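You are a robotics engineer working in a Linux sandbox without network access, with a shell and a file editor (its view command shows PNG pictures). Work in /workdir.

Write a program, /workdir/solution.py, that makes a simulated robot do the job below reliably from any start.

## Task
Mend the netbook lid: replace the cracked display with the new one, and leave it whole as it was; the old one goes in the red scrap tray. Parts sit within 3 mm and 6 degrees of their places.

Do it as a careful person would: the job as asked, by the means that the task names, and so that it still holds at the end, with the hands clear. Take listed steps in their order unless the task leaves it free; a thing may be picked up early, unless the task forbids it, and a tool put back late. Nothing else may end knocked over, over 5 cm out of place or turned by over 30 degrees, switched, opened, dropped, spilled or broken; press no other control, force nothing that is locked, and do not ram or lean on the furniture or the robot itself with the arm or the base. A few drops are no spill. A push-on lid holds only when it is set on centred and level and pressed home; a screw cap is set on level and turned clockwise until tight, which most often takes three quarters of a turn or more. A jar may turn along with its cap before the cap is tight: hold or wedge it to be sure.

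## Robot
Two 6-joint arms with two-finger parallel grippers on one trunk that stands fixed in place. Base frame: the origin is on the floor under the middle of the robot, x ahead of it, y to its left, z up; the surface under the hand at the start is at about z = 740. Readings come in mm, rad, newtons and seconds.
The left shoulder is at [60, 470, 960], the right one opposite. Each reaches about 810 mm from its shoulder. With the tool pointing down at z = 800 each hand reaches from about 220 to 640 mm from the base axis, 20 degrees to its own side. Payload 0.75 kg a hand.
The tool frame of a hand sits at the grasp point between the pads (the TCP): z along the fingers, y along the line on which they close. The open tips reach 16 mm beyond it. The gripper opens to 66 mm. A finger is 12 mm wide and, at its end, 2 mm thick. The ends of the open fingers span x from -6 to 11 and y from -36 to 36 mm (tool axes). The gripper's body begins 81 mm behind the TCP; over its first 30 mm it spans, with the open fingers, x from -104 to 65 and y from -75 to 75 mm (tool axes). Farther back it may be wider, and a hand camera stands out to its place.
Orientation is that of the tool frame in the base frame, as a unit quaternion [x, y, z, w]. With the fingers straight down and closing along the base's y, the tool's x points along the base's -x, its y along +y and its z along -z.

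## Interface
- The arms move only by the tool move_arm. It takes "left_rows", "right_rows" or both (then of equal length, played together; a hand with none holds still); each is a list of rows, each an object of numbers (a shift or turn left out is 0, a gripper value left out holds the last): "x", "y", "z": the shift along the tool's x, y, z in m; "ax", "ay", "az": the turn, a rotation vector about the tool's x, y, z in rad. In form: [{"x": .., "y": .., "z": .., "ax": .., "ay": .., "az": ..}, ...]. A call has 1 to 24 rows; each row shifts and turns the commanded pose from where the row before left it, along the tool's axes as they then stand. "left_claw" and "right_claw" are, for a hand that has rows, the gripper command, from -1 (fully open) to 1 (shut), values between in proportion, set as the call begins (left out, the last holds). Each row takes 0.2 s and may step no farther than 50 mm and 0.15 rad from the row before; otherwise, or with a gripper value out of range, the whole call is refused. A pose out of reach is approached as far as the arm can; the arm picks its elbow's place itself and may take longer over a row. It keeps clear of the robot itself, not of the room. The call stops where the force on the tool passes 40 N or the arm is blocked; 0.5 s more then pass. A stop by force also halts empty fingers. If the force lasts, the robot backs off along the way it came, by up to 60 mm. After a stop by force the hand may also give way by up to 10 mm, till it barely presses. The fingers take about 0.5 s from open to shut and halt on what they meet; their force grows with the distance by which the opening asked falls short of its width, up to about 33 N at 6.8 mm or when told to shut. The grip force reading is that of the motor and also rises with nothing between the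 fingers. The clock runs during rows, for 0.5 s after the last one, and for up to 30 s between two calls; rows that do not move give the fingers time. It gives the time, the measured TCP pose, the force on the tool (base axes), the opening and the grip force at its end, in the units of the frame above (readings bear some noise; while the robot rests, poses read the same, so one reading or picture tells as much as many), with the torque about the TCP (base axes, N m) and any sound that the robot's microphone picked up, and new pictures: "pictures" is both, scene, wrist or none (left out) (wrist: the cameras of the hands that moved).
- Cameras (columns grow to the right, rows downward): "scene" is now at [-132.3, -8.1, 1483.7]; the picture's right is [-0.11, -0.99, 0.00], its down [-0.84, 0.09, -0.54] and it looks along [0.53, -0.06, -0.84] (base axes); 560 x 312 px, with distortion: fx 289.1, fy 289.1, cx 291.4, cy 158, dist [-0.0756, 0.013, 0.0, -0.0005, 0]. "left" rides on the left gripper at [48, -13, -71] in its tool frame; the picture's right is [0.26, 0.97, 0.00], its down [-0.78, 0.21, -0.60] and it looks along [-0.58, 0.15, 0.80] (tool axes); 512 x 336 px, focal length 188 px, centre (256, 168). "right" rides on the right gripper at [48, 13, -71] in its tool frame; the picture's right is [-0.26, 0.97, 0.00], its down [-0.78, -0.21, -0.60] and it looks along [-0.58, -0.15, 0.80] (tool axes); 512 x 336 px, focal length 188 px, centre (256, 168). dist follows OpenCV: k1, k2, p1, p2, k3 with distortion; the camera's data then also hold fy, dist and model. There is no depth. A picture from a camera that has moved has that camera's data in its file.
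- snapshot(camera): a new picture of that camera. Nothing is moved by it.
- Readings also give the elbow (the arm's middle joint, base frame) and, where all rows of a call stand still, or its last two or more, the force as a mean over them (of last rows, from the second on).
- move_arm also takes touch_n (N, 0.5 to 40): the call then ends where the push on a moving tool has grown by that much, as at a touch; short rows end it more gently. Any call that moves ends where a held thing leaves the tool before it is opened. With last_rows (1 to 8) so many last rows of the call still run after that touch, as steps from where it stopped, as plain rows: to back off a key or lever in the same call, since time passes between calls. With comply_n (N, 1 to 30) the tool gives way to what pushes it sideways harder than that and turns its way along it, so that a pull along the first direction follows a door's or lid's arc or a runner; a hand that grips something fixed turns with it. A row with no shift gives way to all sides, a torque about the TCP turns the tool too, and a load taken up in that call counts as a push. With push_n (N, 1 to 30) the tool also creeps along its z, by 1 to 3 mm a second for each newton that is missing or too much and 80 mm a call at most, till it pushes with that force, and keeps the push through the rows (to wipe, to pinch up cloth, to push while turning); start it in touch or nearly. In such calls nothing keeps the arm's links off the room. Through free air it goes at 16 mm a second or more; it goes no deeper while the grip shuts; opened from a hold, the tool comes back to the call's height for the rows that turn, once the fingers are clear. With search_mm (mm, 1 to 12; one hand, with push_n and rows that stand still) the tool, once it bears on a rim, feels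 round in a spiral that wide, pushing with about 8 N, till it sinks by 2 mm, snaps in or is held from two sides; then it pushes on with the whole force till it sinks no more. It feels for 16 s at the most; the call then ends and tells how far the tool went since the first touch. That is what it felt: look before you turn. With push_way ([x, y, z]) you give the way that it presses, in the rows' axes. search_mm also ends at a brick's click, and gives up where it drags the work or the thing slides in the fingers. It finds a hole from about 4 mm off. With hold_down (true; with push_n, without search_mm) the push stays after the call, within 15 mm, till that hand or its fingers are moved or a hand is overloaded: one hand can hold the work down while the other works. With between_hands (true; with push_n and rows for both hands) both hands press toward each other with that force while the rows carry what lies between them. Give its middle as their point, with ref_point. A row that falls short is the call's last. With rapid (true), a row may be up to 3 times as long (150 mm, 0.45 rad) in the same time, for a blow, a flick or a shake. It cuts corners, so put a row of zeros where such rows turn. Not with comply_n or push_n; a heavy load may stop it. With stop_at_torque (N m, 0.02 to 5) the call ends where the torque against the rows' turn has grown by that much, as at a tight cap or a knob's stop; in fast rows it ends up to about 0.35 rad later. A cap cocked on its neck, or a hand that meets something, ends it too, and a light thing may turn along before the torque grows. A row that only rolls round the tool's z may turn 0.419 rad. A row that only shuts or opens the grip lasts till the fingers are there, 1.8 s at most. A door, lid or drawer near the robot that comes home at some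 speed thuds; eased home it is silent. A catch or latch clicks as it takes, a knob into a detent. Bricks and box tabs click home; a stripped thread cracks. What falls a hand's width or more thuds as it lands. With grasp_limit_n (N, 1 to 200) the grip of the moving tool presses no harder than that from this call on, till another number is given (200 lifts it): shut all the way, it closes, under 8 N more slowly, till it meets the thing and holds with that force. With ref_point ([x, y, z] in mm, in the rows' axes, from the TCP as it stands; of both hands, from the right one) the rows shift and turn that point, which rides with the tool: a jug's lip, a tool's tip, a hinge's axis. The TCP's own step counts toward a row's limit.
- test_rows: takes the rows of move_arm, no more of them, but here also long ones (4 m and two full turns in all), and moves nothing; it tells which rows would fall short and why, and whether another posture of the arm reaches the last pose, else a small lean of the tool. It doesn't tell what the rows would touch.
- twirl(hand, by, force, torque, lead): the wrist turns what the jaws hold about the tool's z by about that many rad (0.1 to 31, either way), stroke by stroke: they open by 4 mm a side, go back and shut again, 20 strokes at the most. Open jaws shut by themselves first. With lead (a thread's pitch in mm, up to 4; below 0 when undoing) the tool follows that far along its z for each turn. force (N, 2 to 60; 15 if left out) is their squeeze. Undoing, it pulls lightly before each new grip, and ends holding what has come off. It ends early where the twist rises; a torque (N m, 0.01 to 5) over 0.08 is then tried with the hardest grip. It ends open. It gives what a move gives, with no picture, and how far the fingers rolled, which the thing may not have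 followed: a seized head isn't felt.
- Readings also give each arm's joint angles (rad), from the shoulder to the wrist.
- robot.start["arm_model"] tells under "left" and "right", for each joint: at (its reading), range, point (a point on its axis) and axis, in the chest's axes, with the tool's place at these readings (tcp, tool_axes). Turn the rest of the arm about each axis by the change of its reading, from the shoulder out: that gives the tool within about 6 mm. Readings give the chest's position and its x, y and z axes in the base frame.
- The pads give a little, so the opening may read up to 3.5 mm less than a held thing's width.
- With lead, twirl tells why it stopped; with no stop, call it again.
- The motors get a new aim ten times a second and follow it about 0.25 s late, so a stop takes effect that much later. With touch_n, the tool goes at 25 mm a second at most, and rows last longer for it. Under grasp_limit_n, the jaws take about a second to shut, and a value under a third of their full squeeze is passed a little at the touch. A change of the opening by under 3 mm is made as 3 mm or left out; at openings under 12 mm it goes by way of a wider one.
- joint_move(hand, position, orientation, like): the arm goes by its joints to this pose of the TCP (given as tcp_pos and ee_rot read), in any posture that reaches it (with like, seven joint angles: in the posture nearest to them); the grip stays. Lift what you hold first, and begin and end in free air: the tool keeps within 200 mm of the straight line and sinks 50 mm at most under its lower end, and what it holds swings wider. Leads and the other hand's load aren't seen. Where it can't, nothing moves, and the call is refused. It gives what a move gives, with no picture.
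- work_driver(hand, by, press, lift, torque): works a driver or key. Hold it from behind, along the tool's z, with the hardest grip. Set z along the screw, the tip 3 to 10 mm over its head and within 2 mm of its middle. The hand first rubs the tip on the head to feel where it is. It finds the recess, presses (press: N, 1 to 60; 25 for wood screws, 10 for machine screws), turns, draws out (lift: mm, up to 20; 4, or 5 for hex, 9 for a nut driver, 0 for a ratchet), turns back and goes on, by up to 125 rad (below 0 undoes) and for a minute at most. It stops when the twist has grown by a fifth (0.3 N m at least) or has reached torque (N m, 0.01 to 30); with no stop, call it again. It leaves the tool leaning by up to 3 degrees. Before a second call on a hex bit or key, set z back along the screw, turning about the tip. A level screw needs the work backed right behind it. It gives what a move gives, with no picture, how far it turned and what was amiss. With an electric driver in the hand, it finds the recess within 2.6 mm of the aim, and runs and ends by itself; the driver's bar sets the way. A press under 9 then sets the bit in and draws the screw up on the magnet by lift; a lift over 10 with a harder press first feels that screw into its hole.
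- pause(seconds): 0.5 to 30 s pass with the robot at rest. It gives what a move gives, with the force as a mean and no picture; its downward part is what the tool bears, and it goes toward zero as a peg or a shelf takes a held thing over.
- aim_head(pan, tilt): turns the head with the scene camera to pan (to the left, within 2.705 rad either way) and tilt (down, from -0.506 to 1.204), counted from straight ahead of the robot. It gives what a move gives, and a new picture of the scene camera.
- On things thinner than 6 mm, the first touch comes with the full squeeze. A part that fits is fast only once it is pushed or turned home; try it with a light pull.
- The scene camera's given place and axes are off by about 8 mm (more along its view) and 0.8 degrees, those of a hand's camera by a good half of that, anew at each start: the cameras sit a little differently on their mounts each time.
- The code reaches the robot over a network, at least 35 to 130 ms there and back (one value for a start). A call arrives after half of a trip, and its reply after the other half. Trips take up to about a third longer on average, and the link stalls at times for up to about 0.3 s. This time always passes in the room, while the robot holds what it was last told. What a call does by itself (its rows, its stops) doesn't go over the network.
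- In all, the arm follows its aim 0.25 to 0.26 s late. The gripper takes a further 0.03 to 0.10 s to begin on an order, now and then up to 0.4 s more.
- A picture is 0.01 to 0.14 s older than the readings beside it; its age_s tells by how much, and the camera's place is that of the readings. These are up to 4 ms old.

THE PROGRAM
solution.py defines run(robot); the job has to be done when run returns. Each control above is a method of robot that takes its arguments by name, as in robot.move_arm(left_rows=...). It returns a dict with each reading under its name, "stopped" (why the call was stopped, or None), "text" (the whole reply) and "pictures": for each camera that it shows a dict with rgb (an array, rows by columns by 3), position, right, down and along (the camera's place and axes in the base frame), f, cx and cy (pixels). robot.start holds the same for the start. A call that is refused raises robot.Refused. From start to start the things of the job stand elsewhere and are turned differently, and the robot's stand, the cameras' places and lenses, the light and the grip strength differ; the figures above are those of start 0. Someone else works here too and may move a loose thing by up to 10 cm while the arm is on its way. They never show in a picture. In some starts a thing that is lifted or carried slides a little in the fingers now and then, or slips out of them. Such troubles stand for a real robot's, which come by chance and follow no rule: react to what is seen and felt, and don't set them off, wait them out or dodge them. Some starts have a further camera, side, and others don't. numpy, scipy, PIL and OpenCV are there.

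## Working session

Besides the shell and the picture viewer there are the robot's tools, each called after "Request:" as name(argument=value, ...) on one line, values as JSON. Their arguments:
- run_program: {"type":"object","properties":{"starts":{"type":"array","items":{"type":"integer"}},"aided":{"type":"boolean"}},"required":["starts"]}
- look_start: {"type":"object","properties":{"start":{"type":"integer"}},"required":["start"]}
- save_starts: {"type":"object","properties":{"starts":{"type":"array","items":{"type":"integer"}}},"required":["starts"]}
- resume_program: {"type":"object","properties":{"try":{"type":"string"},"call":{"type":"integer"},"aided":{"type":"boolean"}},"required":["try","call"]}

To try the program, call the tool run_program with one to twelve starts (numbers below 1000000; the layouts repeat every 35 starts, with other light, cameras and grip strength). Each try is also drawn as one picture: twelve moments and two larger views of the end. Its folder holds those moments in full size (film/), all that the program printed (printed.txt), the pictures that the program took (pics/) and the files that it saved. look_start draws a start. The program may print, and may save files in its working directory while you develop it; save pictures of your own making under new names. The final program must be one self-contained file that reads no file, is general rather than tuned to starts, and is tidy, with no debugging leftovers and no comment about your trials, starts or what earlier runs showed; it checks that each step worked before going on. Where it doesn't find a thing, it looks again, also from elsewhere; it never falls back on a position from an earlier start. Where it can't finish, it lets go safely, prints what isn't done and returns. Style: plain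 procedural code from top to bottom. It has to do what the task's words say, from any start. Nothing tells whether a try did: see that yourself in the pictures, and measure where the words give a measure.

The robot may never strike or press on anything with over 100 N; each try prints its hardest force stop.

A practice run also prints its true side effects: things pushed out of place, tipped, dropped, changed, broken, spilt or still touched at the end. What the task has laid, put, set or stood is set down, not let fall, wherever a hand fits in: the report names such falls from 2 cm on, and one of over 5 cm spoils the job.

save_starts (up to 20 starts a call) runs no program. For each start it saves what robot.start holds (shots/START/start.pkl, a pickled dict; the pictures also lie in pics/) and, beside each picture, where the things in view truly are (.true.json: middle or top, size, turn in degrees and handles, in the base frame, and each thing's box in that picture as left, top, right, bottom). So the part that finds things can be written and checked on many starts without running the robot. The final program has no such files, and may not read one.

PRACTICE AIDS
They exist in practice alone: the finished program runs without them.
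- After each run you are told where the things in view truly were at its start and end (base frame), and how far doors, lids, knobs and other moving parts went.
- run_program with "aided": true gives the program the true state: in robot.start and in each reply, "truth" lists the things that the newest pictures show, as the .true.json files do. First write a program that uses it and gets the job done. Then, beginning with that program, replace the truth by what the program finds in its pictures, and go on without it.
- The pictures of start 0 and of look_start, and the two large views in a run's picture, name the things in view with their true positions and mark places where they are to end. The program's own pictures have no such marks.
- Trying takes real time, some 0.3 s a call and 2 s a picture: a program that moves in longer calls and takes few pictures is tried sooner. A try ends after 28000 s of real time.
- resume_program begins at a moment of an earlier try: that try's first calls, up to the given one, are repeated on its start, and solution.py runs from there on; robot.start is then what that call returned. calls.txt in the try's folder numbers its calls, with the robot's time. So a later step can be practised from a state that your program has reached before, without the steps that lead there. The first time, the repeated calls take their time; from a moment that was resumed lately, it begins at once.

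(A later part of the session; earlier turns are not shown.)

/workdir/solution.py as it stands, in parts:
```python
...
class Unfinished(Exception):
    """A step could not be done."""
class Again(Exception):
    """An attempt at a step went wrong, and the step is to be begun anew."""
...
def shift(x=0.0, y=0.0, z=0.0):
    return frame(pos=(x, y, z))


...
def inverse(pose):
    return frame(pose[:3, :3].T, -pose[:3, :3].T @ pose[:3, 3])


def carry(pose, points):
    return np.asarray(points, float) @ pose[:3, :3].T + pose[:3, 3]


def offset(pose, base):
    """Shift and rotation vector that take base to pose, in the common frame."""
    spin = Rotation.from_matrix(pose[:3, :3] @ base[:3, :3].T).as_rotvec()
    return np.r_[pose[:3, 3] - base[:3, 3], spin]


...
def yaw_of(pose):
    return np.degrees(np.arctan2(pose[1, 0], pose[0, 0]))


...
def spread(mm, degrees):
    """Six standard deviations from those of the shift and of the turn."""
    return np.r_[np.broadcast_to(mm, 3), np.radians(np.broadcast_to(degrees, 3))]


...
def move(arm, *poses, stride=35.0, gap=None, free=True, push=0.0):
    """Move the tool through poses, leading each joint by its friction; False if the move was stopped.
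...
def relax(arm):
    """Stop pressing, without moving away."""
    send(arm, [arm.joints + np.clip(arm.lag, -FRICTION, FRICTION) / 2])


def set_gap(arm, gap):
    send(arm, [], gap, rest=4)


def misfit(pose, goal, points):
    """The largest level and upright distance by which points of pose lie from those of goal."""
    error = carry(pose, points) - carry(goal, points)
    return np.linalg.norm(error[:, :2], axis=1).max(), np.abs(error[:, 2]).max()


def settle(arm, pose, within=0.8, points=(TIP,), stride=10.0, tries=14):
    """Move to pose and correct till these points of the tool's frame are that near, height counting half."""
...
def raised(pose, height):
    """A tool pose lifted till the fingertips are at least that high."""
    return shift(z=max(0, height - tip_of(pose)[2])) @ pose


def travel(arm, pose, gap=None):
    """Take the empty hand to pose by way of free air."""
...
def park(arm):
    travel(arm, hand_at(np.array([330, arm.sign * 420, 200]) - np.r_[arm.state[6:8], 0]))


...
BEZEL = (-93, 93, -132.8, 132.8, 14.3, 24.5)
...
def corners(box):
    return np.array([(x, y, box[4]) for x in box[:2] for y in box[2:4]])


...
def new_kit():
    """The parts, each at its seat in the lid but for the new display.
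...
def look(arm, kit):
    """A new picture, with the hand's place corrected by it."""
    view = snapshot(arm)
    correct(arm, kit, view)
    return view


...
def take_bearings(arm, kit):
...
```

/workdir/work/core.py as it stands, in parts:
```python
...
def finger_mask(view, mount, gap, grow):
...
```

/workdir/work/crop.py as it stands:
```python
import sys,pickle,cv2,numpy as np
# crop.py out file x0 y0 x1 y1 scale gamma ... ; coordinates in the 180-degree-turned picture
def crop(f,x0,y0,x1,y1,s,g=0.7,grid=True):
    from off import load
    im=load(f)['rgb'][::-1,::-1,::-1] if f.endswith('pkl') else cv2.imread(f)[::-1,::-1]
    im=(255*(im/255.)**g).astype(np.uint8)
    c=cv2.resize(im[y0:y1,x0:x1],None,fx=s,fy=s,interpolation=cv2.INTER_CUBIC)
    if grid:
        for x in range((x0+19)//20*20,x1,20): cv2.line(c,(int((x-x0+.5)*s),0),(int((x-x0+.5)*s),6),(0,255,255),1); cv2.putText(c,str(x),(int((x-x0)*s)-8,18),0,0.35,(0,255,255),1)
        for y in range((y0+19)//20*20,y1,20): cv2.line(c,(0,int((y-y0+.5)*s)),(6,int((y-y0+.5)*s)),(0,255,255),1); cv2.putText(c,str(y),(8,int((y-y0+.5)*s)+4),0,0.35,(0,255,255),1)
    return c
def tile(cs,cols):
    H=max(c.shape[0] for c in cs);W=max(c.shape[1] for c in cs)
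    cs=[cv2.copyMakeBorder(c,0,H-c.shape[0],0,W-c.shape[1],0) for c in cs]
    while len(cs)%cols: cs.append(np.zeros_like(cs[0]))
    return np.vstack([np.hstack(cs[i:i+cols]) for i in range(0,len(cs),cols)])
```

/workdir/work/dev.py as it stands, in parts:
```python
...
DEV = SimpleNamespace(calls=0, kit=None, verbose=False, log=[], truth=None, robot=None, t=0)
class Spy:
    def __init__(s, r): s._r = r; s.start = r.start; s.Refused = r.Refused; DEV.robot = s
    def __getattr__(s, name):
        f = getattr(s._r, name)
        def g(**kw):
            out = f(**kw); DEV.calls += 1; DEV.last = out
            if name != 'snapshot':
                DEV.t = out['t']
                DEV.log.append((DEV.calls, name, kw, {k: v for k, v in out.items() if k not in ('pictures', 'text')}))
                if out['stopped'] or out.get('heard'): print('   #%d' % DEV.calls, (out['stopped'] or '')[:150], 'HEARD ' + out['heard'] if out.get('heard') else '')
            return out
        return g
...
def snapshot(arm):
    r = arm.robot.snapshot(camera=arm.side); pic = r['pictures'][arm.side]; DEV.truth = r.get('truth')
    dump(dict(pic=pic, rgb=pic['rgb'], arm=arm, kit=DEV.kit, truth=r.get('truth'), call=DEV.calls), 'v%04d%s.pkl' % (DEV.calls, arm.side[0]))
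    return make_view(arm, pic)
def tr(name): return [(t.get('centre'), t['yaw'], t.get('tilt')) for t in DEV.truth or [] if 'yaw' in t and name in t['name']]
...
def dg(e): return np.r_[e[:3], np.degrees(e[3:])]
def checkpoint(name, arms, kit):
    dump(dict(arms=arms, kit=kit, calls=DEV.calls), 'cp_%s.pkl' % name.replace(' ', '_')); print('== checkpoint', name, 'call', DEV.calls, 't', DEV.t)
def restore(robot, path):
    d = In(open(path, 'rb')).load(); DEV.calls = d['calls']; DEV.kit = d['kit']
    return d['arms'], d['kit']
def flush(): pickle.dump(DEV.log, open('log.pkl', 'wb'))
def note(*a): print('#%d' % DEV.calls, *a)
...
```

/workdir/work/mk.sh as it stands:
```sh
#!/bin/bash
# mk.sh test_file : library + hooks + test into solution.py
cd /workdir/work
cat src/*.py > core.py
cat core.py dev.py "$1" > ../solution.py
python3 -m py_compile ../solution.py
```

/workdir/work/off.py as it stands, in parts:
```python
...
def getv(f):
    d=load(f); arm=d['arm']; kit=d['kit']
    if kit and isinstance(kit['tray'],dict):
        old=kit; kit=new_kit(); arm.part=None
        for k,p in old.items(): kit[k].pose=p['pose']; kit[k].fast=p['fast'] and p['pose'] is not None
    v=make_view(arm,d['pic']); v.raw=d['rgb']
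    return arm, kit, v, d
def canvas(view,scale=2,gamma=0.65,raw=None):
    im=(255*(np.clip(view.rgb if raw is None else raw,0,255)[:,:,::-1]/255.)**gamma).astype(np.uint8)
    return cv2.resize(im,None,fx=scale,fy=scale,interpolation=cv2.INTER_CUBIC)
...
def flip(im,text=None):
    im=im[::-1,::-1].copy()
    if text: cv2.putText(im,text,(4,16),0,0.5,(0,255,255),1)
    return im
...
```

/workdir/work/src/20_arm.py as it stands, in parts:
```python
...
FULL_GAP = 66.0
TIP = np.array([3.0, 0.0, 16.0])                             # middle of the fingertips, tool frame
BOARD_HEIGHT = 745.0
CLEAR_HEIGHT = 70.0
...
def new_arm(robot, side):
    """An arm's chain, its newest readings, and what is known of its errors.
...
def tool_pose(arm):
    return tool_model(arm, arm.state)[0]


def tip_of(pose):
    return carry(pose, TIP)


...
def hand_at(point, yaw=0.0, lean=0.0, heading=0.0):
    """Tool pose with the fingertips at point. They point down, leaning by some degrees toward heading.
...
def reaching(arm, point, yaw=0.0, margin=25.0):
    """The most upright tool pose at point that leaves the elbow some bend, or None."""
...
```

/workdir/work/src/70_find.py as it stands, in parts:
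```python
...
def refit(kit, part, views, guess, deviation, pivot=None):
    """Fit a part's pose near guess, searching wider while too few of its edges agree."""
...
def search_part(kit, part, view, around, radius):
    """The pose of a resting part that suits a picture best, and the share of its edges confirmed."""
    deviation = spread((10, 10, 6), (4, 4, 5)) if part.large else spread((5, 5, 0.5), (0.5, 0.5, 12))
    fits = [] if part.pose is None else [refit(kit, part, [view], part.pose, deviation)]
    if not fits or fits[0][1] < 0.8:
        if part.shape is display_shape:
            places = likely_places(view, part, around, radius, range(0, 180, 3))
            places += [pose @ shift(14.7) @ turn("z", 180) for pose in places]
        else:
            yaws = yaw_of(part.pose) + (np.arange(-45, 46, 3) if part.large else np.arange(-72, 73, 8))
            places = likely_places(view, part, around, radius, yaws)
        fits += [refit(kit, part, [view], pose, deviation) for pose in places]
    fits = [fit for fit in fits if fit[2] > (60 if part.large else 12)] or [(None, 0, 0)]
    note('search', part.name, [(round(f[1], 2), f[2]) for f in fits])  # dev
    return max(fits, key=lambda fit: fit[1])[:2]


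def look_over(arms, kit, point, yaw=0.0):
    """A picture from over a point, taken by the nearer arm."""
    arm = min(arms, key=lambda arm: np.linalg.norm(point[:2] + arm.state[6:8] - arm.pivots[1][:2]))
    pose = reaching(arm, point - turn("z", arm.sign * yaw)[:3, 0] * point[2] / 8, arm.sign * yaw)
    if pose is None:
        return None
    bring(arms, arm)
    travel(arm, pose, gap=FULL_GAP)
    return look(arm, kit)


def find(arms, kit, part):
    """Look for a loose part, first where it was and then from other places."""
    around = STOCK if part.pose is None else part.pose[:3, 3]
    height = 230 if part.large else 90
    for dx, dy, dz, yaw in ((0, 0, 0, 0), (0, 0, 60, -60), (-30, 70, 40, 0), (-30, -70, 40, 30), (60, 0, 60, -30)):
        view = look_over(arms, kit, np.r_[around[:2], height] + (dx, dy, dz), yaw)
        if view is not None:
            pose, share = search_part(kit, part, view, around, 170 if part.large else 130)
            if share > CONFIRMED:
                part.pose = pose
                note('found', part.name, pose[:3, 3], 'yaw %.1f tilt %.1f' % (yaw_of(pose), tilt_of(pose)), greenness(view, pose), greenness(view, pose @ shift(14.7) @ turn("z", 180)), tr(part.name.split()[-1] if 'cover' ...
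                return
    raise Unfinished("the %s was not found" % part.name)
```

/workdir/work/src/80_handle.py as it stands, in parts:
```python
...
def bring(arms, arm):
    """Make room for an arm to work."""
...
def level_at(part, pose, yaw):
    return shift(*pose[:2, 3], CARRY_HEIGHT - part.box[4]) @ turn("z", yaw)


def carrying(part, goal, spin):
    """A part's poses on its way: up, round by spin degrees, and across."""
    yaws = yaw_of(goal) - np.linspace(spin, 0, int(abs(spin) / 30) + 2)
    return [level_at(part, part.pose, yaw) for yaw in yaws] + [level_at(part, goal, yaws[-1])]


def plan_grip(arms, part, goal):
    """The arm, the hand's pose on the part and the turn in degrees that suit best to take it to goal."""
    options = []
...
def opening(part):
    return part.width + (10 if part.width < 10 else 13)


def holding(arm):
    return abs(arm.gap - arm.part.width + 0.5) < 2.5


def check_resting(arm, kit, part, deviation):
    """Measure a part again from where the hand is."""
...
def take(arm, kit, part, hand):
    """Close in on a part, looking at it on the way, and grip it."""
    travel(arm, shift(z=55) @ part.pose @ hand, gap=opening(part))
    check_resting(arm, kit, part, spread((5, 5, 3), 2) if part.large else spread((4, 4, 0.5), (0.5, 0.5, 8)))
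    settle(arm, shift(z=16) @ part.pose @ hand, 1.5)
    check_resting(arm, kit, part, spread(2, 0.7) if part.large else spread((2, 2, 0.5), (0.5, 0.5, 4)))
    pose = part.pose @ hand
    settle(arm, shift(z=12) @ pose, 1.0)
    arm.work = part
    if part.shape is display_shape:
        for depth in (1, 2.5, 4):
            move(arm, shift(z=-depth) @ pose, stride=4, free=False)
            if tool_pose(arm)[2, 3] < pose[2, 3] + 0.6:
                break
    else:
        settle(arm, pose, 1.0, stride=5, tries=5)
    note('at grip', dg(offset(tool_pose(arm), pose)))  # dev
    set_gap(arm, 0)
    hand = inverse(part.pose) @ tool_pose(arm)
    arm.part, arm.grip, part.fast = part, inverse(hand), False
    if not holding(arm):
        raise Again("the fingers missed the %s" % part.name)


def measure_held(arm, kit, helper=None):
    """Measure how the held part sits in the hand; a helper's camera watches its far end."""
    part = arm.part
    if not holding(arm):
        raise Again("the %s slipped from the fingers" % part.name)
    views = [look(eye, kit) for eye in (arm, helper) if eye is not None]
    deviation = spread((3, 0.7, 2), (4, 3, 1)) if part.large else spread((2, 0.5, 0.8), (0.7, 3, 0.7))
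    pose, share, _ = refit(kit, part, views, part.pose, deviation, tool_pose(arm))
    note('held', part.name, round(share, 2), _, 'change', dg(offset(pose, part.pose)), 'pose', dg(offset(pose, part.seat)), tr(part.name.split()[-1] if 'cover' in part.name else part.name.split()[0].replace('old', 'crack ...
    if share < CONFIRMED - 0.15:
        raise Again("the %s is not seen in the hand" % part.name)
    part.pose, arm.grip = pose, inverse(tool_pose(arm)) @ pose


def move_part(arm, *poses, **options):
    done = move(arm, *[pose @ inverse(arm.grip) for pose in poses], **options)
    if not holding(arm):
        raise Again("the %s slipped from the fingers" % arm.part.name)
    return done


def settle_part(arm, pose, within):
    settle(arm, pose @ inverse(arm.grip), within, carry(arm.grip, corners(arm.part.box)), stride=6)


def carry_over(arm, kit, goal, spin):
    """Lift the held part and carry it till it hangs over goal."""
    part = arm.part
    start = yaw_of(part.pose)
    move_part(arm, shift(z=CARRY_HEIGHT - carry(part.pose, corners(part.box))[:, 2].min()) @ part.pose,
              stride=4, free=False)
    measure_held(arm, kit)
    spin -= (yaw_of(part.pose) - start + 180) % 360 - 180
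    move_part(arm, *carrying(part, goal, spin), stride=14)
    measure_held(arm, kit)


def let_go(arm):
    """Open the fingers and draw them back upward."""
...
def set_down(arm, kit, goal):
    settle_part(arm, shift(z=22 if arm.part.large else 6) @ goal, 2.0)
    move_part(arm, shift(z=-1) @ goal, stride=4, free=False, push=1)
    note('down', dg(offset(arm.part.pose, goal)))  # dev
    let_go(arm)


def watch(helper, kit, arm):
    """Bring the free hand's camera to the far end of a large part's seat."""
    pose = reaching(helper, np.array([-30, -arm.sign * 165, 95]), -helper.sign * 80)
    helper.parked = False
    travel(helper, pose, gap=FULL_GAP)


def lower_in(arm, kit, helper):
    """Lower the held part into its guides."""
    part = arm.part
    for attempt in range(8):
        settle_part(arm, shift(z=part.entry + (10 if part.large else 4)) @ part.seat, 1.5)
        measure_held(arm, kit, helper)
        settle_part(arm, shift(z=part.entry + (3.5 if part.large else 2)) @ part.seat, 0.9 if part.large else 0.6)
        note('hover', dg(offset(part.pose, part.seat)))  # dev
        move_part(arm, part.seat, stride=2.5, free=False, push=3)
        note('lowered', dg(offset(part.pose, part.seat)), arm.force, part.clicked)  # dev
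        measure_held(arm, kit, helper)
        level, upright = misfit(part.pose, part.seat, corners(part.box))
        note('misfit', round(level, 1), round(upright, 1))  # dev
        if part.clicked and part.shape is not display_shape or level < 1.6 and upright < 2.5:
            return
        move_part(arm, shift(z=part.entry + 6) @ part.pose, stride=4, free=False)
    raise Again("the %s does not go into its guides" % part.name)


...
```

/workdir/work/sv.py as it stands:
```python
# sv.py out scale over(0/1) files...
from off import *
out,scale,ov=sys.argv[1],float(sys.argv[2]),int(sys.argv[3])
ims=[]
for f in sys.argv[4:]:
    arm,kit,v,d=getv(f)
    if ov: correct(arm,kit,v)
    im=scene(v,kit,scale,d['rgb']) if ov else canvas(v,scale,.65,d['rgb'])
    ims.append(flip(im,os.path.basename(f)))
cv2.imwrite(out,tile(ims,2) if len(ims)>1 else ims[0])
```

```bash
cd /workdir/work; python3 - <<'E'
p='src/80_handle.py'; s=open(p).read()
s=s.replace('''    yaws = yaw_of(goal) - np.linspace(spin, 0, int(abs(spin) / 30) + 2)
    return [level_at(part, part.pose, yaw) for yaw in yaws] + [level_at(part, goal, yaws[-1])]
''','''    yaws = yaw_of(goal) - np.linspace(spin, 0, int(abs(spin) / 30) + 2)
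    way = goal[:3, 3] - part.pose[:3, 3]
    legs = int(np.linalg.norm(way) / 110) + 1
    return ([level_at(part, part.pose, yaw) for yaw in yaws]
            + [level_at(part, shift(*way * (i + 1) / legs) @ part.pose, yaws[-1]) for i in range(legs)])
''')
s=s.replace('''    move_part(arm, *carrying(part, goal, spin), stride=14)
    measure_held(arm, kit)
''','''    for pose in carrying(part, goal, spin):
        move_part(arm, pose, stride=14)
        measure_held(arm, kit)
''')
a=s.index('def lower_in'); 
s=s[:a]+'''def seated(part, pose):
    level, upright = misfit(pose, part.seat, corners(part.box))
    note('misfit', round(level, 1), round(upright, 1))  # dev
    return level < 1.8 and upright < 2.6


def lower_in(arm, kit, helper):
    """Lower the held part into its guides."""
    part = arm.part
    for attempt in range(6):
        settle_part(arm, shift(z=part.entry + (12 if part.large else 4)) @ part.seat, 1.5)
        measure_held(arm, kit, helper)
        settle_part(arm, shift(z=part.entry + (3.5 if part.large else 2)) @ part.seat, 0.9 if part.large else 0.6)
        note('hover', dg(offset(part.pose, part.seat)))  # dev
        for _ in range(2):
            move_part(arm, part.seat, stride=2.5, free=False, push=3)
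            note('lowered', dg(offset(part.pose, part.seat)), arm.force, part.clicked)  # dev
            measure_held(arm, kit, helper)
            if part.clicked or seated(part, part.pose):
                return
            if not part.large or misfit(part.pose, part.seat, corners(part.box))[0] > 1.2:
                break
        move_part(arm, shift(z=part.entry + 6) @ part.pose, stride=4, free=False)
    raise Again("the %s does not go into its guides" % part.name)


def press_held(arm):
    """Push the held part home till it clicks."""
    part = arm.part
    for push in (12, 17, 22, 28):
        if not part.clicked:
            move_part(arm, shift(z=part.seat[2, 3] - part.pose[2, 3]) @ part.pose, stride=2, free=False, push=push)
            note('pressed', push, dg(offset(part.pose, part.seat)), arm.force, part.clicked)  # dev


def press_resting(arms, kit, part):
    """Push a part home with shut fingertips: the bezel on both side bars at once, a small part in its middle."""
    if part.large:
        spots = [(arm, (-3, arm.sign * 122.4, BEZEL[5] + 1), -arm.sign * 80) for arm in arms]
    else:
        spots = [(nearest(arms, part.seat[:3, 3]), part.seat[:3, 3] + (0, 0, 1), 0)]
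        bring(arms, spots[0][0])
    poses = []
    for arm, point, yaw in spots:
        pose = reaching(arm, np.array(point), yaw, 15)
        if pose is None:
            raise Unfinished("the %s hand cannot press the %s" % (arm.side, part.name))
        pose = shift(z=tip_of(pose)[2] - carry(pose, TIP_CORNERS)[:, 2].min()) @ pose
        arm.work, arm.parked = part, False
        travel(arm, shift(z=30) @ pose, gap=FULL_GAP / 2)
        look(arm, kit)
        set_gap(arm, 0)
        settle(arm, shift(z=7) @ pose, 1.5)
        poses.append((arm, pose))
    for push in (6, 12, 18, 24) if part.large else (10, 16, 22, 28):
        for arm, pose in poses:
            if not part.clicked:
                move(arm, pose, stride=3, free=False, push=push)
                note('pushed', arm.side, push, tip_of(tool_pose(arm)), arm.force, part.clicked)  # dev
    for arm, pose in poses:
        relax(arm)
        move(arm, shift(z=30) @ pose, stride=8, free=False)
        set_gap(arm, FULL_GAP)


def holder_of(arms, kit, part, goal):
    """Take a part with the hand that suits best, and carry it over goal; gives that arm."""
    if not part.fast:
        find(arms, kit, part)
    arm, hand, spin = plan_grip(arms, part, goal)
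    note('plan', part.name, arm.side, tip_of(hand), hand[:3, 2], hand[0, 0], spin)  # dev
    bring(arms, arm)
    take(arm, kit, part, hand)
    carry_over(arm, kit, goal, spin)
    return arm


def take_out(arms, kit, part):
    """Take a part off the lid and set it down aside."""
    arm = holder_of(arms, kit, part, part.aside)
    set_down(arm, kit, part.aside)
    check_resting(arm, kit, part, spread(3, 2))
    note('aside', part.name, dg(offset(part.pose, part.aside)), truth_of(part))  # dev


def put_in(arms, kit, part):
    """Fetch a part and fit it in its seat."""
    part.clicked = False
    arm = holder_of(arms, kit, part, part.seat)
    helper = next(other for other in arms if other is not arm) if part.large else None
    if helper:
        watch(helper, kit, arm)
    lower_in(arm, kit, helper)
    if not part.large:
        press_held(arm)
    let_go(arm)
    if part.shape is not display_shape and not part.clicked:
        press_resting(arms, kit, part)
    views = [look(eye, kit) for eye in arms if not eye.parked]
    part.pose, share, _ = refit(kit, part, views, part.seat, spread(2, 1))
    note('final', part.name, round(share, 2), dg(offset(part.pose, part.seat)), part.clicked, truth_of(part))  # dev
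    if not (part.clicked or part.shape is display_shape and seated(part, part.pose)):
        raise Again("the %s is not home" % part.name)
    part.pose, part.fast = part.seat, True


def recover(arms, kit):
    """Empty the hands without a fall and lift them clear."""
    for arm in arms:
        part = arm.part
        if part is not None and holding(arm):
            goal = part.rest
            move(arm, level_at(part, part.pose, yaw_of(part.pose)) @ inverse(arm.grip), stride=5, free=False)
            move(arm, level_at(part, goal, yaw_of(goal)) @ inverse(arm.grip), stride=12)
            set_down(arm, kit, goal)
        elif not arm.parked:
            arm.part = None
            relax(arm)
            if part is not None:
                set_gap(arm, opening(part))
            move(arm, raised(tool_pose(arm), CLEAR_HEIGHT), stride=8, free=False)
'''
s=s.replace('''tr(part.name.split()[-1] if 'cover' in part.name else part.name.split()[0].replace('old', 'crack')))  # dev''','truth_of(part))  # dev')
s=s.replace('''    arm.part, arm.grip, part.fast = part, inverse(hand), False
''','''    part.rest = part.pose if part.aside is None else part.aside
    arm.part, arm.grip, part.fast = part, inverse(hand), False
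''')
open(p,'w').write(s)

p='src/70_find.py'; s=open(p).read()
s=s.replace('''def look_over(''','''def nearest(arms, point):
    return min(arms, key=lambda arm: np.linalg.norm(point[:2] + arm.state[6:8] - arm.pivots[1][:2]))


def look_over(''').replace('''    arm = min(arms, key=lambda arm: np.linalg.norm(point[:2] + arm.state[6:8] - arm.pivots[1][:2]))
    pose''','''    arm = nearest(arms, point)
    pose''')
s=s.replace('''[(round(f[1], 2), f[2]) for f in fits]''',''' ' '.join('%.2f/%d' % f[1:] for f in fits)''').replace('''tr(part.name.split()[-1] if 'cover' in part.name else part.name.split()[0]))''','truth_of(part))')
open(p,'w').write(s)
p='src/20_arm.py'; s=open(p).read()
s=s.replace('''BOARD_HEIGHT =''','''TIP_CORNERS = TIP + [(x, y, 0) for x in (-4.85, 4.85) for y in (-2.1, 2.1)]
BOARD_HEIGHT =''')
open(p,'w').write(s)
p='dev.py'; s=open(p).read()
s=s.replace("print(","log(")
s=s.replace("class Spy:",'''NOTES = open('notes.txt', 'w') if 'runs' in os.getcwd() or os.path.exists('solution.py') or True else None
def log(*a): print(*a, file=NOTES); NOTES.flush()
def truth_of(part):
    T = DEV.truth or []
    key = {'old display': 'cracked', 'new display': 'new', 'plug': 'plug'}.get(part.name, part.name.split()[-1])
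    o = DEV.origin
    return ' '.join('T(%d %d %d yaw %d tilt %s)' % (*(np.array(t['centre']) - o), (t['yaw'] + 270) % 360 - 180, t.get('tilt')) for t in T if 'yaw' in t and 'centre' in t and key in t['name'] and (key != 'cover' or np.linalg.norm(np.array(t['centre']) - o - part.pose[:3, 3]) < 90))
class Spy:''').replace("DEV.robot = s","DEV.robot = s; DEV.origin = np.zeros(3)")
s=s.replace("DEV.truth = r.get('truth')","""DEV.truth = r.get('truth')
    for t in DEV.truth or []:
        if t['name'] == 'blue kit board': DEV.origin = np.array([t['centre'][0] + 35, t['centre'][1], 745])""")
s=s.replace("open('notes.txt', 'w') if 'runs' in os.getcwd() or os.path.exists('solution.py') or True else None","open('notes.txt', 'w')")
open(p,'w').write(s)
E
cat > t9.py <<'E'
RESUME = None
STEPS = [(take_out, n) for n in ('left cover', 'right cover', 'bezel', 'plug', 'old display')] + [(put_in, n) for n in ('new display', 'plug', 'bezel', 'left cover', 'right cover')]
def run(robot):
    robot = Spy(robot); t0 = time.time()
    try:
        if RESUME: arms, kit = restore(robot, '/workdir/runs/%s/cp_%d.pkl' % RESUME); first = RESUME[1]
        else:
            arms = [new_arm(robot, s) for s in ('left', 'right')]; kit = DEV.kit = new_kit(); first = 0
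            for a in arms: move(a, hand_at((300, a.sign * 400, 270)))
            for arm in arms: take_bearings(arm, kit)
        for i, (step, name) in enumerate(STEPS):
            if i < first: continue
            checkpoint(str(i), arms, kit)
            for attempt in range(4):
                try: step(arms, kit, kit[name]); break
                except Again as e: print('#%d again' % DEV.calls, e); log('AGAIN', e); recover(arms, kit)
            else: raise Unfinished('gave up ' + name)
        for a in arms: park(a)
        print('DONE')
    except (Again, Unfinished) as e: print('#%d FAILED' % DEV.calls, e); log('FAILED', e)
    finally: flush(); print('real %d s, cpu %d s' % (time.time() - t0, time.process_time()))
E
./mk.sh t9.py
```

```text
(no output)
```

Request:
run_program(starts=[0,1,2,3], aided=true)

```text
start 0: the program ran to its end; ended at 615 s after 437 calls; force stops 0; side effects: none; picture: runs/020_start0/film.png
truly, at the start (base frame, mm): new display middle [402.0, -381.0, 759.0], turned -109.0 degrees; black bezel middle [493.0, 0.0, 764.0], turned -90.0 degrees; grey hinge cover middle [396.0, 92.0, 764.0], turned -90.0 degrees; grey hinge cover middle [396.0, -92.0, 764.0], turned -90.0 degrees; cracked display middle [497.0, 0.0, 760.0], turned -90.0 degrees; lid scrap top [386.0, 300.0, 749.0], turned -90.0 degrees; blue kit board middle [458.0, 0.0, 746.0], turned -90.0 degrees; netbook lid middle [493.0, 0.0, 757.0], turned -90.0 degrees; red scrap tray middle [386.0, 300.0, 756.0], turned -90.0 degrees
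truly, at the end (base frame, mm): new display middle [497.0, 0.0, 760.0], turned -90.0 degrees; black bezel middle [493.0, 0.0, 764.0], turned -90.0 degrees; grey hinge cover middle [396.0, 92.0, 764.0], turned -90.0 degrees; grey hinge cover middle [396.0, -92.0, 764.0], turned -90.0 degrees; cracked display middle [386.0, 302.0, 755.0], turned -90.0 degrees; lid scrap top [386.0, 302.0, 749.0], turned -90.0 degrees; red scrap tray middle [386.0, 302.0, 756.0], turned -90.0 degrees
#184 again the old display is not where it was
DONE
real 996 s, cpu 30 s

start 1: the program ran to its end; ended at 618 s after 434 calls; force stops 0; side effects: none; picture: runs/020_start1/film.png
truly, at the start (base frame, mm): new display middle [370.0, -339.0, 759.0], turned 93.0 degrees; black bezel middle [493.0, 0.0, 764.0], turned -90.0 degrees; grey hinge cover middle [396.0, 92.0, 764.0], turned -90.0 degrees; grey hinge cover middle [396.0, -92.0, 764.0], turned -90.0 degrees; cracked display middle [497.0, 0.0, 760.0], turned -90.0 degrees; lid scrap top [386.0, 300.0, 749.0], turned -90.0 degrees; red scrap tray middle [386.0, 300.0, 756.0], turned -90.0 degrees; blue kit board middle [458.0, 0.0, 746.0], turned -90.0 degrees; netbook lid middle [493.0, 0.0, 757.0], turned -90.0 degrees; lid leaflet middle [749.0, 1.0, 873.0], turned -91.0 degrees
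truly, at the end (base frame, mm): new display middle [497.0, 0.0, 760.0], turned -90.0 degrees; black bezel middle [493.0, 0.0, 764.0], turned -90.0 degrees; grey hinge cover middle [396.0, 92.0, 764.0], turned -90.0 degrees; grey hinge cover middle [396.0, -92.0, 764.0], turned -90.0 degrees; cracked display middle [387.0, 299.0, 755.0], turned -90.0 degrees; lid scrap top [386.0, 300.0, 749.0], turned -90.0 degrees; red scrap tray middle [386.0, 300.0, 756.0], turned -90.0 degrees
DONE
real 1003 s, cpu 24 s

start 2: the program ran to its end; ended at 443 s after 312 calls; force stops 0; side effects: none; picture: runs/020_start2/film.png
truly, at the start (base frame, mm): new display middle [415.0, -220.0, 757.0], turned 178.0 degrees; black bezel middle [493.0, 100.0, 764.0], turned -90.0 degrees; grey hinge cover middle [396.0, 192.0, 764.0], turned -90.0 degrees; grey hinge cover middle [396.0, 8.0, 764.0], turned -90.0 degrees; cracked display middle [497.0, 100.0, 760.0], turned -90.0 degrees; lid scrap top [386.0, 400.0, 749.0], turned -90.0 degrees; blue kit board middle [458.0, 100.0, 746.0], turned -90.0 degrees; netbook lid middle [493.0, 100.0, 757.0], turned -90.0 degrees; red scrap tray middle [386.0, 400.0, 756.0], turned -90.0 degrees
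truly, at the end (base frame, mm): new display middle [497.0, 100.0, 760.0], turned -90.0 degrees; white video plug middle [419.0, 100.0, 761.0], turned -90.0 degrees; black bezel middle [431.0, 627.0, 761.0], turned -90.0 degrees; grey hinge cover middle [336.0, 180.0, 754.0], turned -89.0 degrees; grey hinge cover middle [334.0, 21.0, 754.0], turned -90.0 degrees; cracked display middle [386.0, 399.0, 755.0], turned -90.0 degrees; lid scrap top [386.0, 400.0, 749.0], turned -90.0 degrees; red scrap tray middle [386.0, 400.0, 756.0], turned -90.0 degrees; yellow cloth middle [746.0, 496.0, 763.0], its own corners [[767.0, 385.0, 745.0], [777.0, 499.0, 745.0], [667.0, 572.0, 745.0], [801.0, 464.0, 745.0]], 21% lying open
#287 again the bezel slipped from the fingers
#296 again the bezel is not where it was
#304 again the bezel is not where it was
#310 again the bezel is not where it was
#312 FAILED gave up bezel
real 759 s, cpu 30 s

start 3: the program ran to its end; ended at 622 s after 432 calls; force stops 0; side effects: none; picture: runs/020_start3/film.png
truly, at the start (base frame, mm): new display middle [397.0, -380.0, 759.0], turned -88.0 degrees; black bezel middle [493.0, 0.0, 764.0], turned -90.0 degrees; grey hinge cover middle [396.0, 92.0, 764.0], turned -90.0 degrees; grey hinge cover middle [396.0, -92.0, 764.0], turned -90.0 degrees; cracked display middle [497.0, 0.0, 760.0], turned -90.0 degrees; lid scrap top [386.0, 300.0, 749.0], turned -90.0 degrees; red scrap tray middle [386.0, 300.0, 756.0], turned -90.0 degrees; blue kit board middle [458.0, 0.0, 746.0], turned -90.0 degrees; netbook lid middle [493.0, 0.0, 757.0], turned -90.0 degrees
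truly, at the end (base frame, mm): new display middle [498.0, 0.0, 760.0], turned -90.0 degrees; black bezel middle [493.0, 0.0, 764.0], turned -90.0 degrees; grey hinge cover middle [396.0, 92.0, 764.0], turned -90.0 degrees; grey hinge cover middle [396.0, -92.0, 764.0], turned -90.0 degrees; cracked display middle [386.0, 298.0, 755.0], turned -90.0 degrees; lid scrap top [386.0, 300.0, 749.0], turned -90.0 degrees; red scrap tray middle [386.0, 300.0, 756.0], turned -90.0 degrees
DONE
real 1005 s, cpu 29 s
```

```bash
cd /workdir/runs; echo S2; awk '/checkpoint 7/,0' 020_start2/notes.txt | cut -c1-200; echo S0; awk '/checkpoint 4/,/checkpoint 6/' 020_start0/notes.txt | cut -c1-200
```

```text
S2
== checkpoint 7 call 268 t 371.6
#271 search bezel 0.92/164
#271 found bezel [-69.38 583.16 -21.96] yaw 0.1 tilt 0.6 -0.029117877 -0.054849226 T(-70 585 0 yaw 0 tilt 0)
#271 plan bezel left [ -3.  122.4  17.3] [ 0.  0. -1.] -1.0 -0.06916723216284026
   #274 correct l 0 [0. 0. 0. 0. 0. 0.]
#274 rest bezel 0.91 115 [-0.67  1.09 -0.21  0.24 -0.36  0.09]
   #276 correct l 0 [0. 0. 0. 0. 0. 0.]
#276 rest bezel 0.9 113 [-0.18 -0.34 -0.16 -0.05 -0.24 -0.09]
#279 at grip [-0.19 -0.05 -0.67  0.11  0.09  0.07]
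   #282 correct l 0 [0. 0. 0. 0. 0. 0.]
#282 held bezel 0.89 105 change [ 0.44  0.07  0.37 -0.26 -0.37 -0.03] pose [-68.57 584.19  21.83  -0.25  -0.43   0.27] T(-69 585 44 yaw 0 tilt 0)
   #284 correct l 0 [0. 0. 0. 0. 0. 0.]
#284 held bezel 0.89 105 change [ 0.01 -0.    0.03 -0.02 -0.    0.  ] pose [-67.   582.6   20.66   0.14   0.03   0.28] T(-67 583 43 yaw 0 tilt 0)
   #286 correct l 0 [0. 0. 0. 0. 0. 0.]
#286 held bezel 0.89 105 change [ 0.01  0.01 -0.02  0.   -0.01  0.  ] pose [-67.83 584.68  21.82   0.13   0.04   0.1 ] T(-68 585 44 yaw 0 tilt 0)
   #287 stopped in row 9 (left hand): the held thing left the tool; the commanded pose is now the measured one 
AGAIN the bezel slipped from the fingers
#292 search bezel 0.56/101 0.57/104 0.51/98 0.60/111 0.55/101 0.62/112
#294 search bezel 0.40/64 0.69/105 0.69/107 0.54/86 0.52/82 0.67/102
#294 found bezel [-73.96 515.83  24.33] yaw 0.8 tilt 3.5 -0.037639875 -0.054796167 T(-62 527 16 yaw 0 tilt 6)
#294 plan bezel left [ -3.  122.4  17.3] [ 0.  0. -1.] -1.0 -0.8353992441499827
   #296 correct l 0.52 [ 0.2  -0.84  0.77 -0.32 -0.06 -0.01]
#296 rest bezel 0.47 62 [-0.03  2.33  0.48 -0.87  0.31 -0.95]
AGAIN the bezel is not where it was
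#300 search bezel 0.57/103 0.55/101 0.54/99 0.47/87 0.58/109 0.58/105
#302 search bezel 0.70/113 0.68/108 0.69/111 0.55/93 0.58/96 0.52/86
#302 found bezel [-74.86 517.78  24.43] yaw 0.5 tilt 4.7 -0.030174883 -0.026333965 T(-62 527 16 yaw 0 tilt 6)
#302 plan bezel left [ -3.  122.4  17.3] [ 0.  0. -1.] -1.0 -0.4589969336566071
#304 rest bezel 0.45 60 [-0.17  0.99  0.52  0.22 -0.36 -0.63]
AGAIN the bezel is not where it was
#308 search bezel 0.62/113 0.59/109 0.57/106 0.56/104 0.54/99 0.63/115
#308 found bezel [-98.82 533.87  17.54] yaw 0.1 tilt 7.0 -0.007974221 0.0022779675 T(-62 527 16 yaw 0 tilt 6)
#308 plan bezel left [ -3.  122.4  17.3] [ 0.  0. -1.] -1.0 -0.10216569443923618
   #310 correct l 0.52 [ 0.09 -0.63  0.78 -0.3  -0.07 -0.04]
#310 rest bezel 0.4 53 [-0.82 -0.54  1.81  0.09 -0.74  0.14]
AGAIN the bezel is not where it was
FAILED gave up bezel
S0
== checkpoint 4 call 157 t 232.7
#157 plan old display left [  7.  120.7  14.6] [ 0.  0. -1.] -1.0 0.0
#161 rest old display 0.98 165 [ 0.52  0.01  0.15 -0.01  0.48  0.21]
#163 rest old display 0.88 157 [ 0.13  0.02 -0.05  0.14  0.02  0.04]
#165 at grip [0.28 0.05 0.29 0.17 0.16 0.1 ]
#168 held old display 0.75 109 change [ 0.51 -0.43 -1.74 -0.25 -2.52 -0.47] pose [ 0.86 -0.29 20.97 -0.29 -2.58 -0.6 ] T(5 0 33 yaw 0 tilt 2)
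#170 held old display 0.77 111 change [ 0.31 -0.06  0.31 -0.52 -1.75 -0.16] pose [ 1.09  0.11 24.63 -0.34 -1.75 -0.98] T(6 0 36 yaw 0 tilt 4)
#172 held old display 0.76 110 change [ 0.08  0.04 -0.43  0.03 -0.97 -0.11] pose [ 1.93 -0.13 26.13  0.13 -1.31 -0.01] T(6 0 38 yaw 1 tilt 5)
   #174 correct l 0.59 [ 0.29 -0.1   0.22 -0.13 -0.1   0.03]
#174 held old display 0.76 109 change [ 0.62 -0.13  1.26 -0.15 -2.49 -0.15] pose [-36.71  99.08  28.34  -0.31  -2.42  -0.42] T(-32 99 39 yaw 1 tilt 6)
#176 held old display 0.65 93 change [ 0.04 -0.   -0.27  0.32 -0.49 -0.05] pose [-73.72 196.82  27.66  -0.16  -0.66   0.09] T(-68 197 39 yaw 1 tilt 8)
#178 held old display 0.77 113 change [-0.45  0.64 -4.23  2.22  4.61  0.56] pose [-109.91  296.93   25.93    1.6     4.45    0.74] T(-103 297 42 yaw 1 tilt 8)
#180 down [-0.45 -0.66 -1.   -0.37 -0.05 -0.02]
   #184 correct l 0.58 [-0.03 -1.34 -0.43 -0.07 -0.02  0.09]
#184 rest old display 0.51 91 [ 0.16 -0.52 -0.44 -0.59  0.37 -0.69]
AGAIN the old display is not where it was
#188 search old display 0.99/225
#188 found old display [-108.28  296.96   -5.71] yaw 0.4 tilt 0.2 0.14679062 -0.2932095 T(-105 297 10 yaw 1 tilt 0)
#188 plan old display left [  7.  120.7  14.6] [ 0.  0. -1.] -1.0 -0.39207138257350493
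   #191 correct l 0.49 [0. 0. 0. 0. 0. 0.]
#191 rest old display 0.97 145 [ 1.86 -0.02  0.08  1.28 -0.3  -0.1 ]
   #193 correct l 0.51 [-0.01 -1.14 -0.52 -0.04 -0.05  0.12]
#193 rest old display 0.83 147 [-0.23 -1.67 -1.39 -0.04 -0.01  0.02]
#196 at grip [-0.8  -0.08 -1.75 -0.1   0.22  0.04]
   #199 correct l 0.44 [0. 0. 0. 0. 0. 0.]
#199 held old display 0.74 110 change [-2.44  0.6  -6.41  2.03  1.43  0.16] pose [-109.84  296.36   23.23    3.35    0.99    0.18] T(-106 296 40 yaw 0 tilt 3)
#201 held old display 0.74 110 change [-0.29  0.   -0.49 -0.03 -0.37 -0.07] pose [-111.2   296.87   25.78    0.2    -0.12    0.42] T(-107 298 43 yaw 1 tilt 1)
#203 held old display 0.75 113 change [-0.26 -0.    0.06  0.01 -0.01 -0.02] pose [-110.58  298.03   24.77   -0.      0.14    0.08] T(-106 300 42 yaw 0 tilt 0)
#205 held old display 0.78 118 change [-1.43  0.08 -0.65  0.18  1.11  0.09] pose [-112.84  298.86   25.83    0.23    1.21   -0.14] T(-107 300 44 yaw 0 tilt 1)
#207 down [-0.47 -0.11  0.18 -0.11  0.18  0.18]
   #211 correct l 0.54 [-0.03 -1.34 -0.43 -0.03 -0.02  0.07]
#211 rest old display 0.98 184 [ 0.34  0.09 -1.21  0.21  0.76  0.22]
#211 aside old display [-1.11  0.22 -1.46  0.17  1.17  0.29] T(-107 302 10 yaw 0 tilt 0)
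== checkpoint 5 call 211 t 303.7
#215 search new display 0.73/177 0.73/177 0.72/176 0.72/175 0.46/116 0.90/224 0.87/217 0.86/214 0.89/223 0.45/115
#215 found new display [ -94.87 -379.69   -3.89] yaw -18.7 tilt 4.7 0.42478815 0.01223535 T(-91 -381 14 yaw -19 tilt 5)
#215 plan new display right [   7.  -120.7   14.6] [ 0.  0. -1.] -1.0 18.699217669174402
   #218 correct r 0.08 [0. 0. 0. 0. 0. 0.]
#218 rest new display 0.84 145 [-1.24 -0.61  2.    0.63  0.18  0.26]
   #220 correct r 0 [0. 0. 0. 0. 0. 0.]
#220 rest new display 0.72 123 [-0.02  0.16  0.31  0.17 -0.02  0.08]
#223 at grip [ 1.7  -0.03  0.33 -0.02 -0.54  0.22]
   #226 correct r 0.3 [0. 0. 0. 0. 0. 0.]
#226 held new display 0.77 114 change [ 0.12  0.63 -2.22 -0.14  0.7   0.15] pose [ -96.87 -378.74   37.88    5.24    1.49  -17.91] T(-92 -380 52 yaw -18 tilt 4)
   #228 correct r 0.3 [0. 0. 0. 0. 0. 0.]
#228 held new display 0.74 110 change [-0.1   0.06 -0.16 -0.14  0.19  0.06] pose [ -97.94 -378.15   27.28   -0.13    0.06  -17.75] T(-93 -378 42 yaw -18 tilt 2)
   #230 correct r 0.25 [0. 0. 0. 0. 0. 0.]
#230 held new display 0.76 113 change [-0.37  0.04 -0.26 -0.15 -0.28  0.28] pose [ -97.88 -379.22   24.51   -0.01    0.21    0.31] T(-92 -378 39 yaw 0 tilt 1)
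#232 held new display 0.77 113 change [ 0.7  -0.38 -1.42 -0.73 -0.66 -0.22] pose [ -74.17 -283.49   23.01   -1.23   -0.42    0.18] T(-70 -283 39 yaw 0 tilt 2)
#234 held new display 0.82 119 change [ 0.41 -0.28 -1.23 -0.62 -0.33 -0.11] pose [ -47.9  -193.45   22.58   -1.48   -0.14   -0.27] T(-45 -192 39 yaw 0 tilt 1)
#236 held new display 0.8 119 change [-0.3   0.07  0.05  0.12  0.13  0.06] pose [-24.1  -98.73  24.42  -0.33   0.2    0.09] T(-20 -98 40 yaw 0 tilt 1)
#238 held new display 0.72 107 change [ 0.01  0.05  0.54  0.18  0.07 -0.06] pose [ 0.09 -1.91 23.35 -0.34  0.01  0.16] T(3 -2 38 yaw 0 tilt 1)
#244 held new display 0.82 278 change [-0.64 -0.14 -1.25 -0.87 -0.79  0.45] pose [-0.44 -0.05 15.97 -0.88 -0.77  0.44] T(4 0 31 yaw 0 tilt 1)
#248 hover [ 0.26  0.02 10.14 -0.16  0.14  0.13]
#249 lowered [ 0.19 -0.39  0.94  0.13 -0.36 -0.06] [0.4 0.7 2.7] False
#251 held new display 0.86 291 change [ 0.04  0.08  0.23  0.13 -0.4   0.06] pose [ 0.04 -0.04  0.83  0.24 -0.72  0.07] T(4 0 17 yaw 0 tilt 1)
#251 misfit 0.3 2.3
#256 final new display 0.87 [ 0.13  0.34 -0.5  -0.31 -0.89 -0.02] False T(4 0 15 yaw 0 tilt 0)
#256 misfit 0.4 2.1
== checkpoint 6 call 256 t 365.2
```

```bash
cd /workdir/work; python3 sv.py a.png 1.5 1 ../runs/020_start0/v0168l.pkl ../runs/020_start0/v0176l.pkl ../runs/020_start2/v0292l.pkl ../runs/020_start2/v0296l.pkl
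```

```text
(no output)
```

View /workdir/work/a.png

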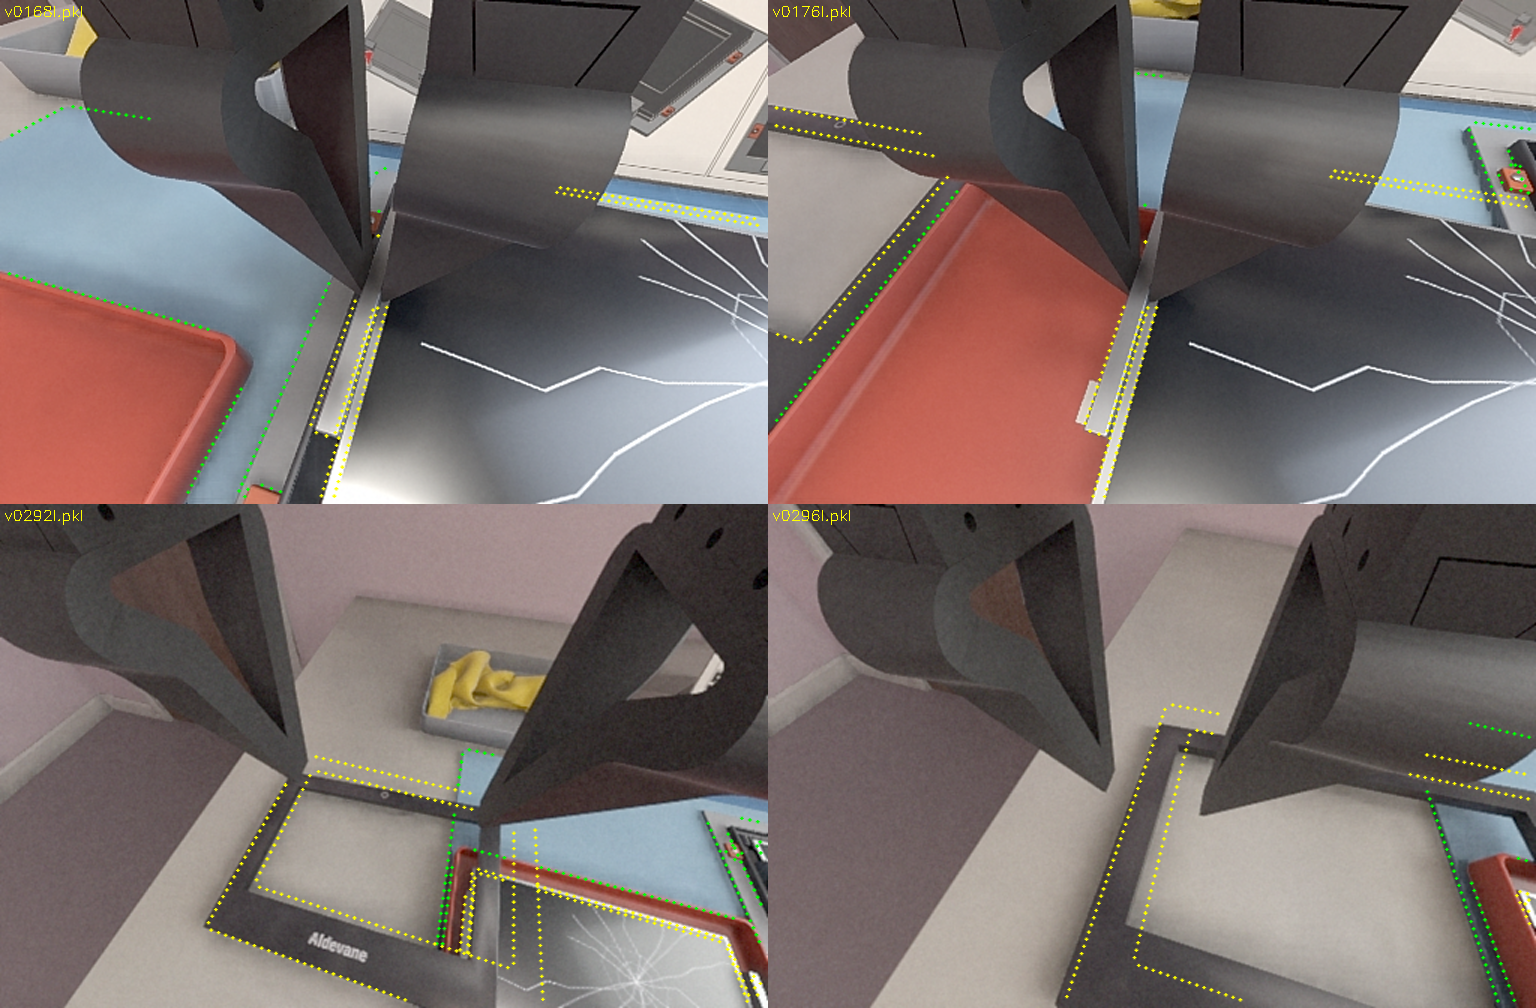

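```bash
cd /workdir/work; cat > mk_mask.py <<'E'
from off import *
import core
if len(sys.argv)>1: exec(open(sys.argv[1]).read())
ims=[]
for f in ['../runs/020_start0/v0176l.pkl','../runs/020_start2/v0292l.pkl','../runs/020_start0/v0230r.pkl','../runs/020_start0/v0063r.pkl']:
    if not os.path.exists(f): f=sorted(glob.glob('../runs/020_start0/v007*r.pkl'))[0]
    arm,kit,v,d=getv(f); im=canvas(v,1.5,.55,d['rgb']); m=cv2.resize(finger_mask(v,arm.mount,arm.gap,1).astype(np.uint8),None,fx=1.5,fy=1.5,interpolation=cv2.INTER_NEAREST)
    cs,_=cv2.findContours(m,cv2.RETR_LIST,cv2.CHAIN_APPROX_NONE); cv2.drawContours(im,cs,-1,(0,255,0),1); ims.append(flip(im,'gap %.0f'%arm.gap))
cv2.imwrite('a.png',tile(ims,2))
E
python3 mk_mask.py
```

```text
(no output)
```

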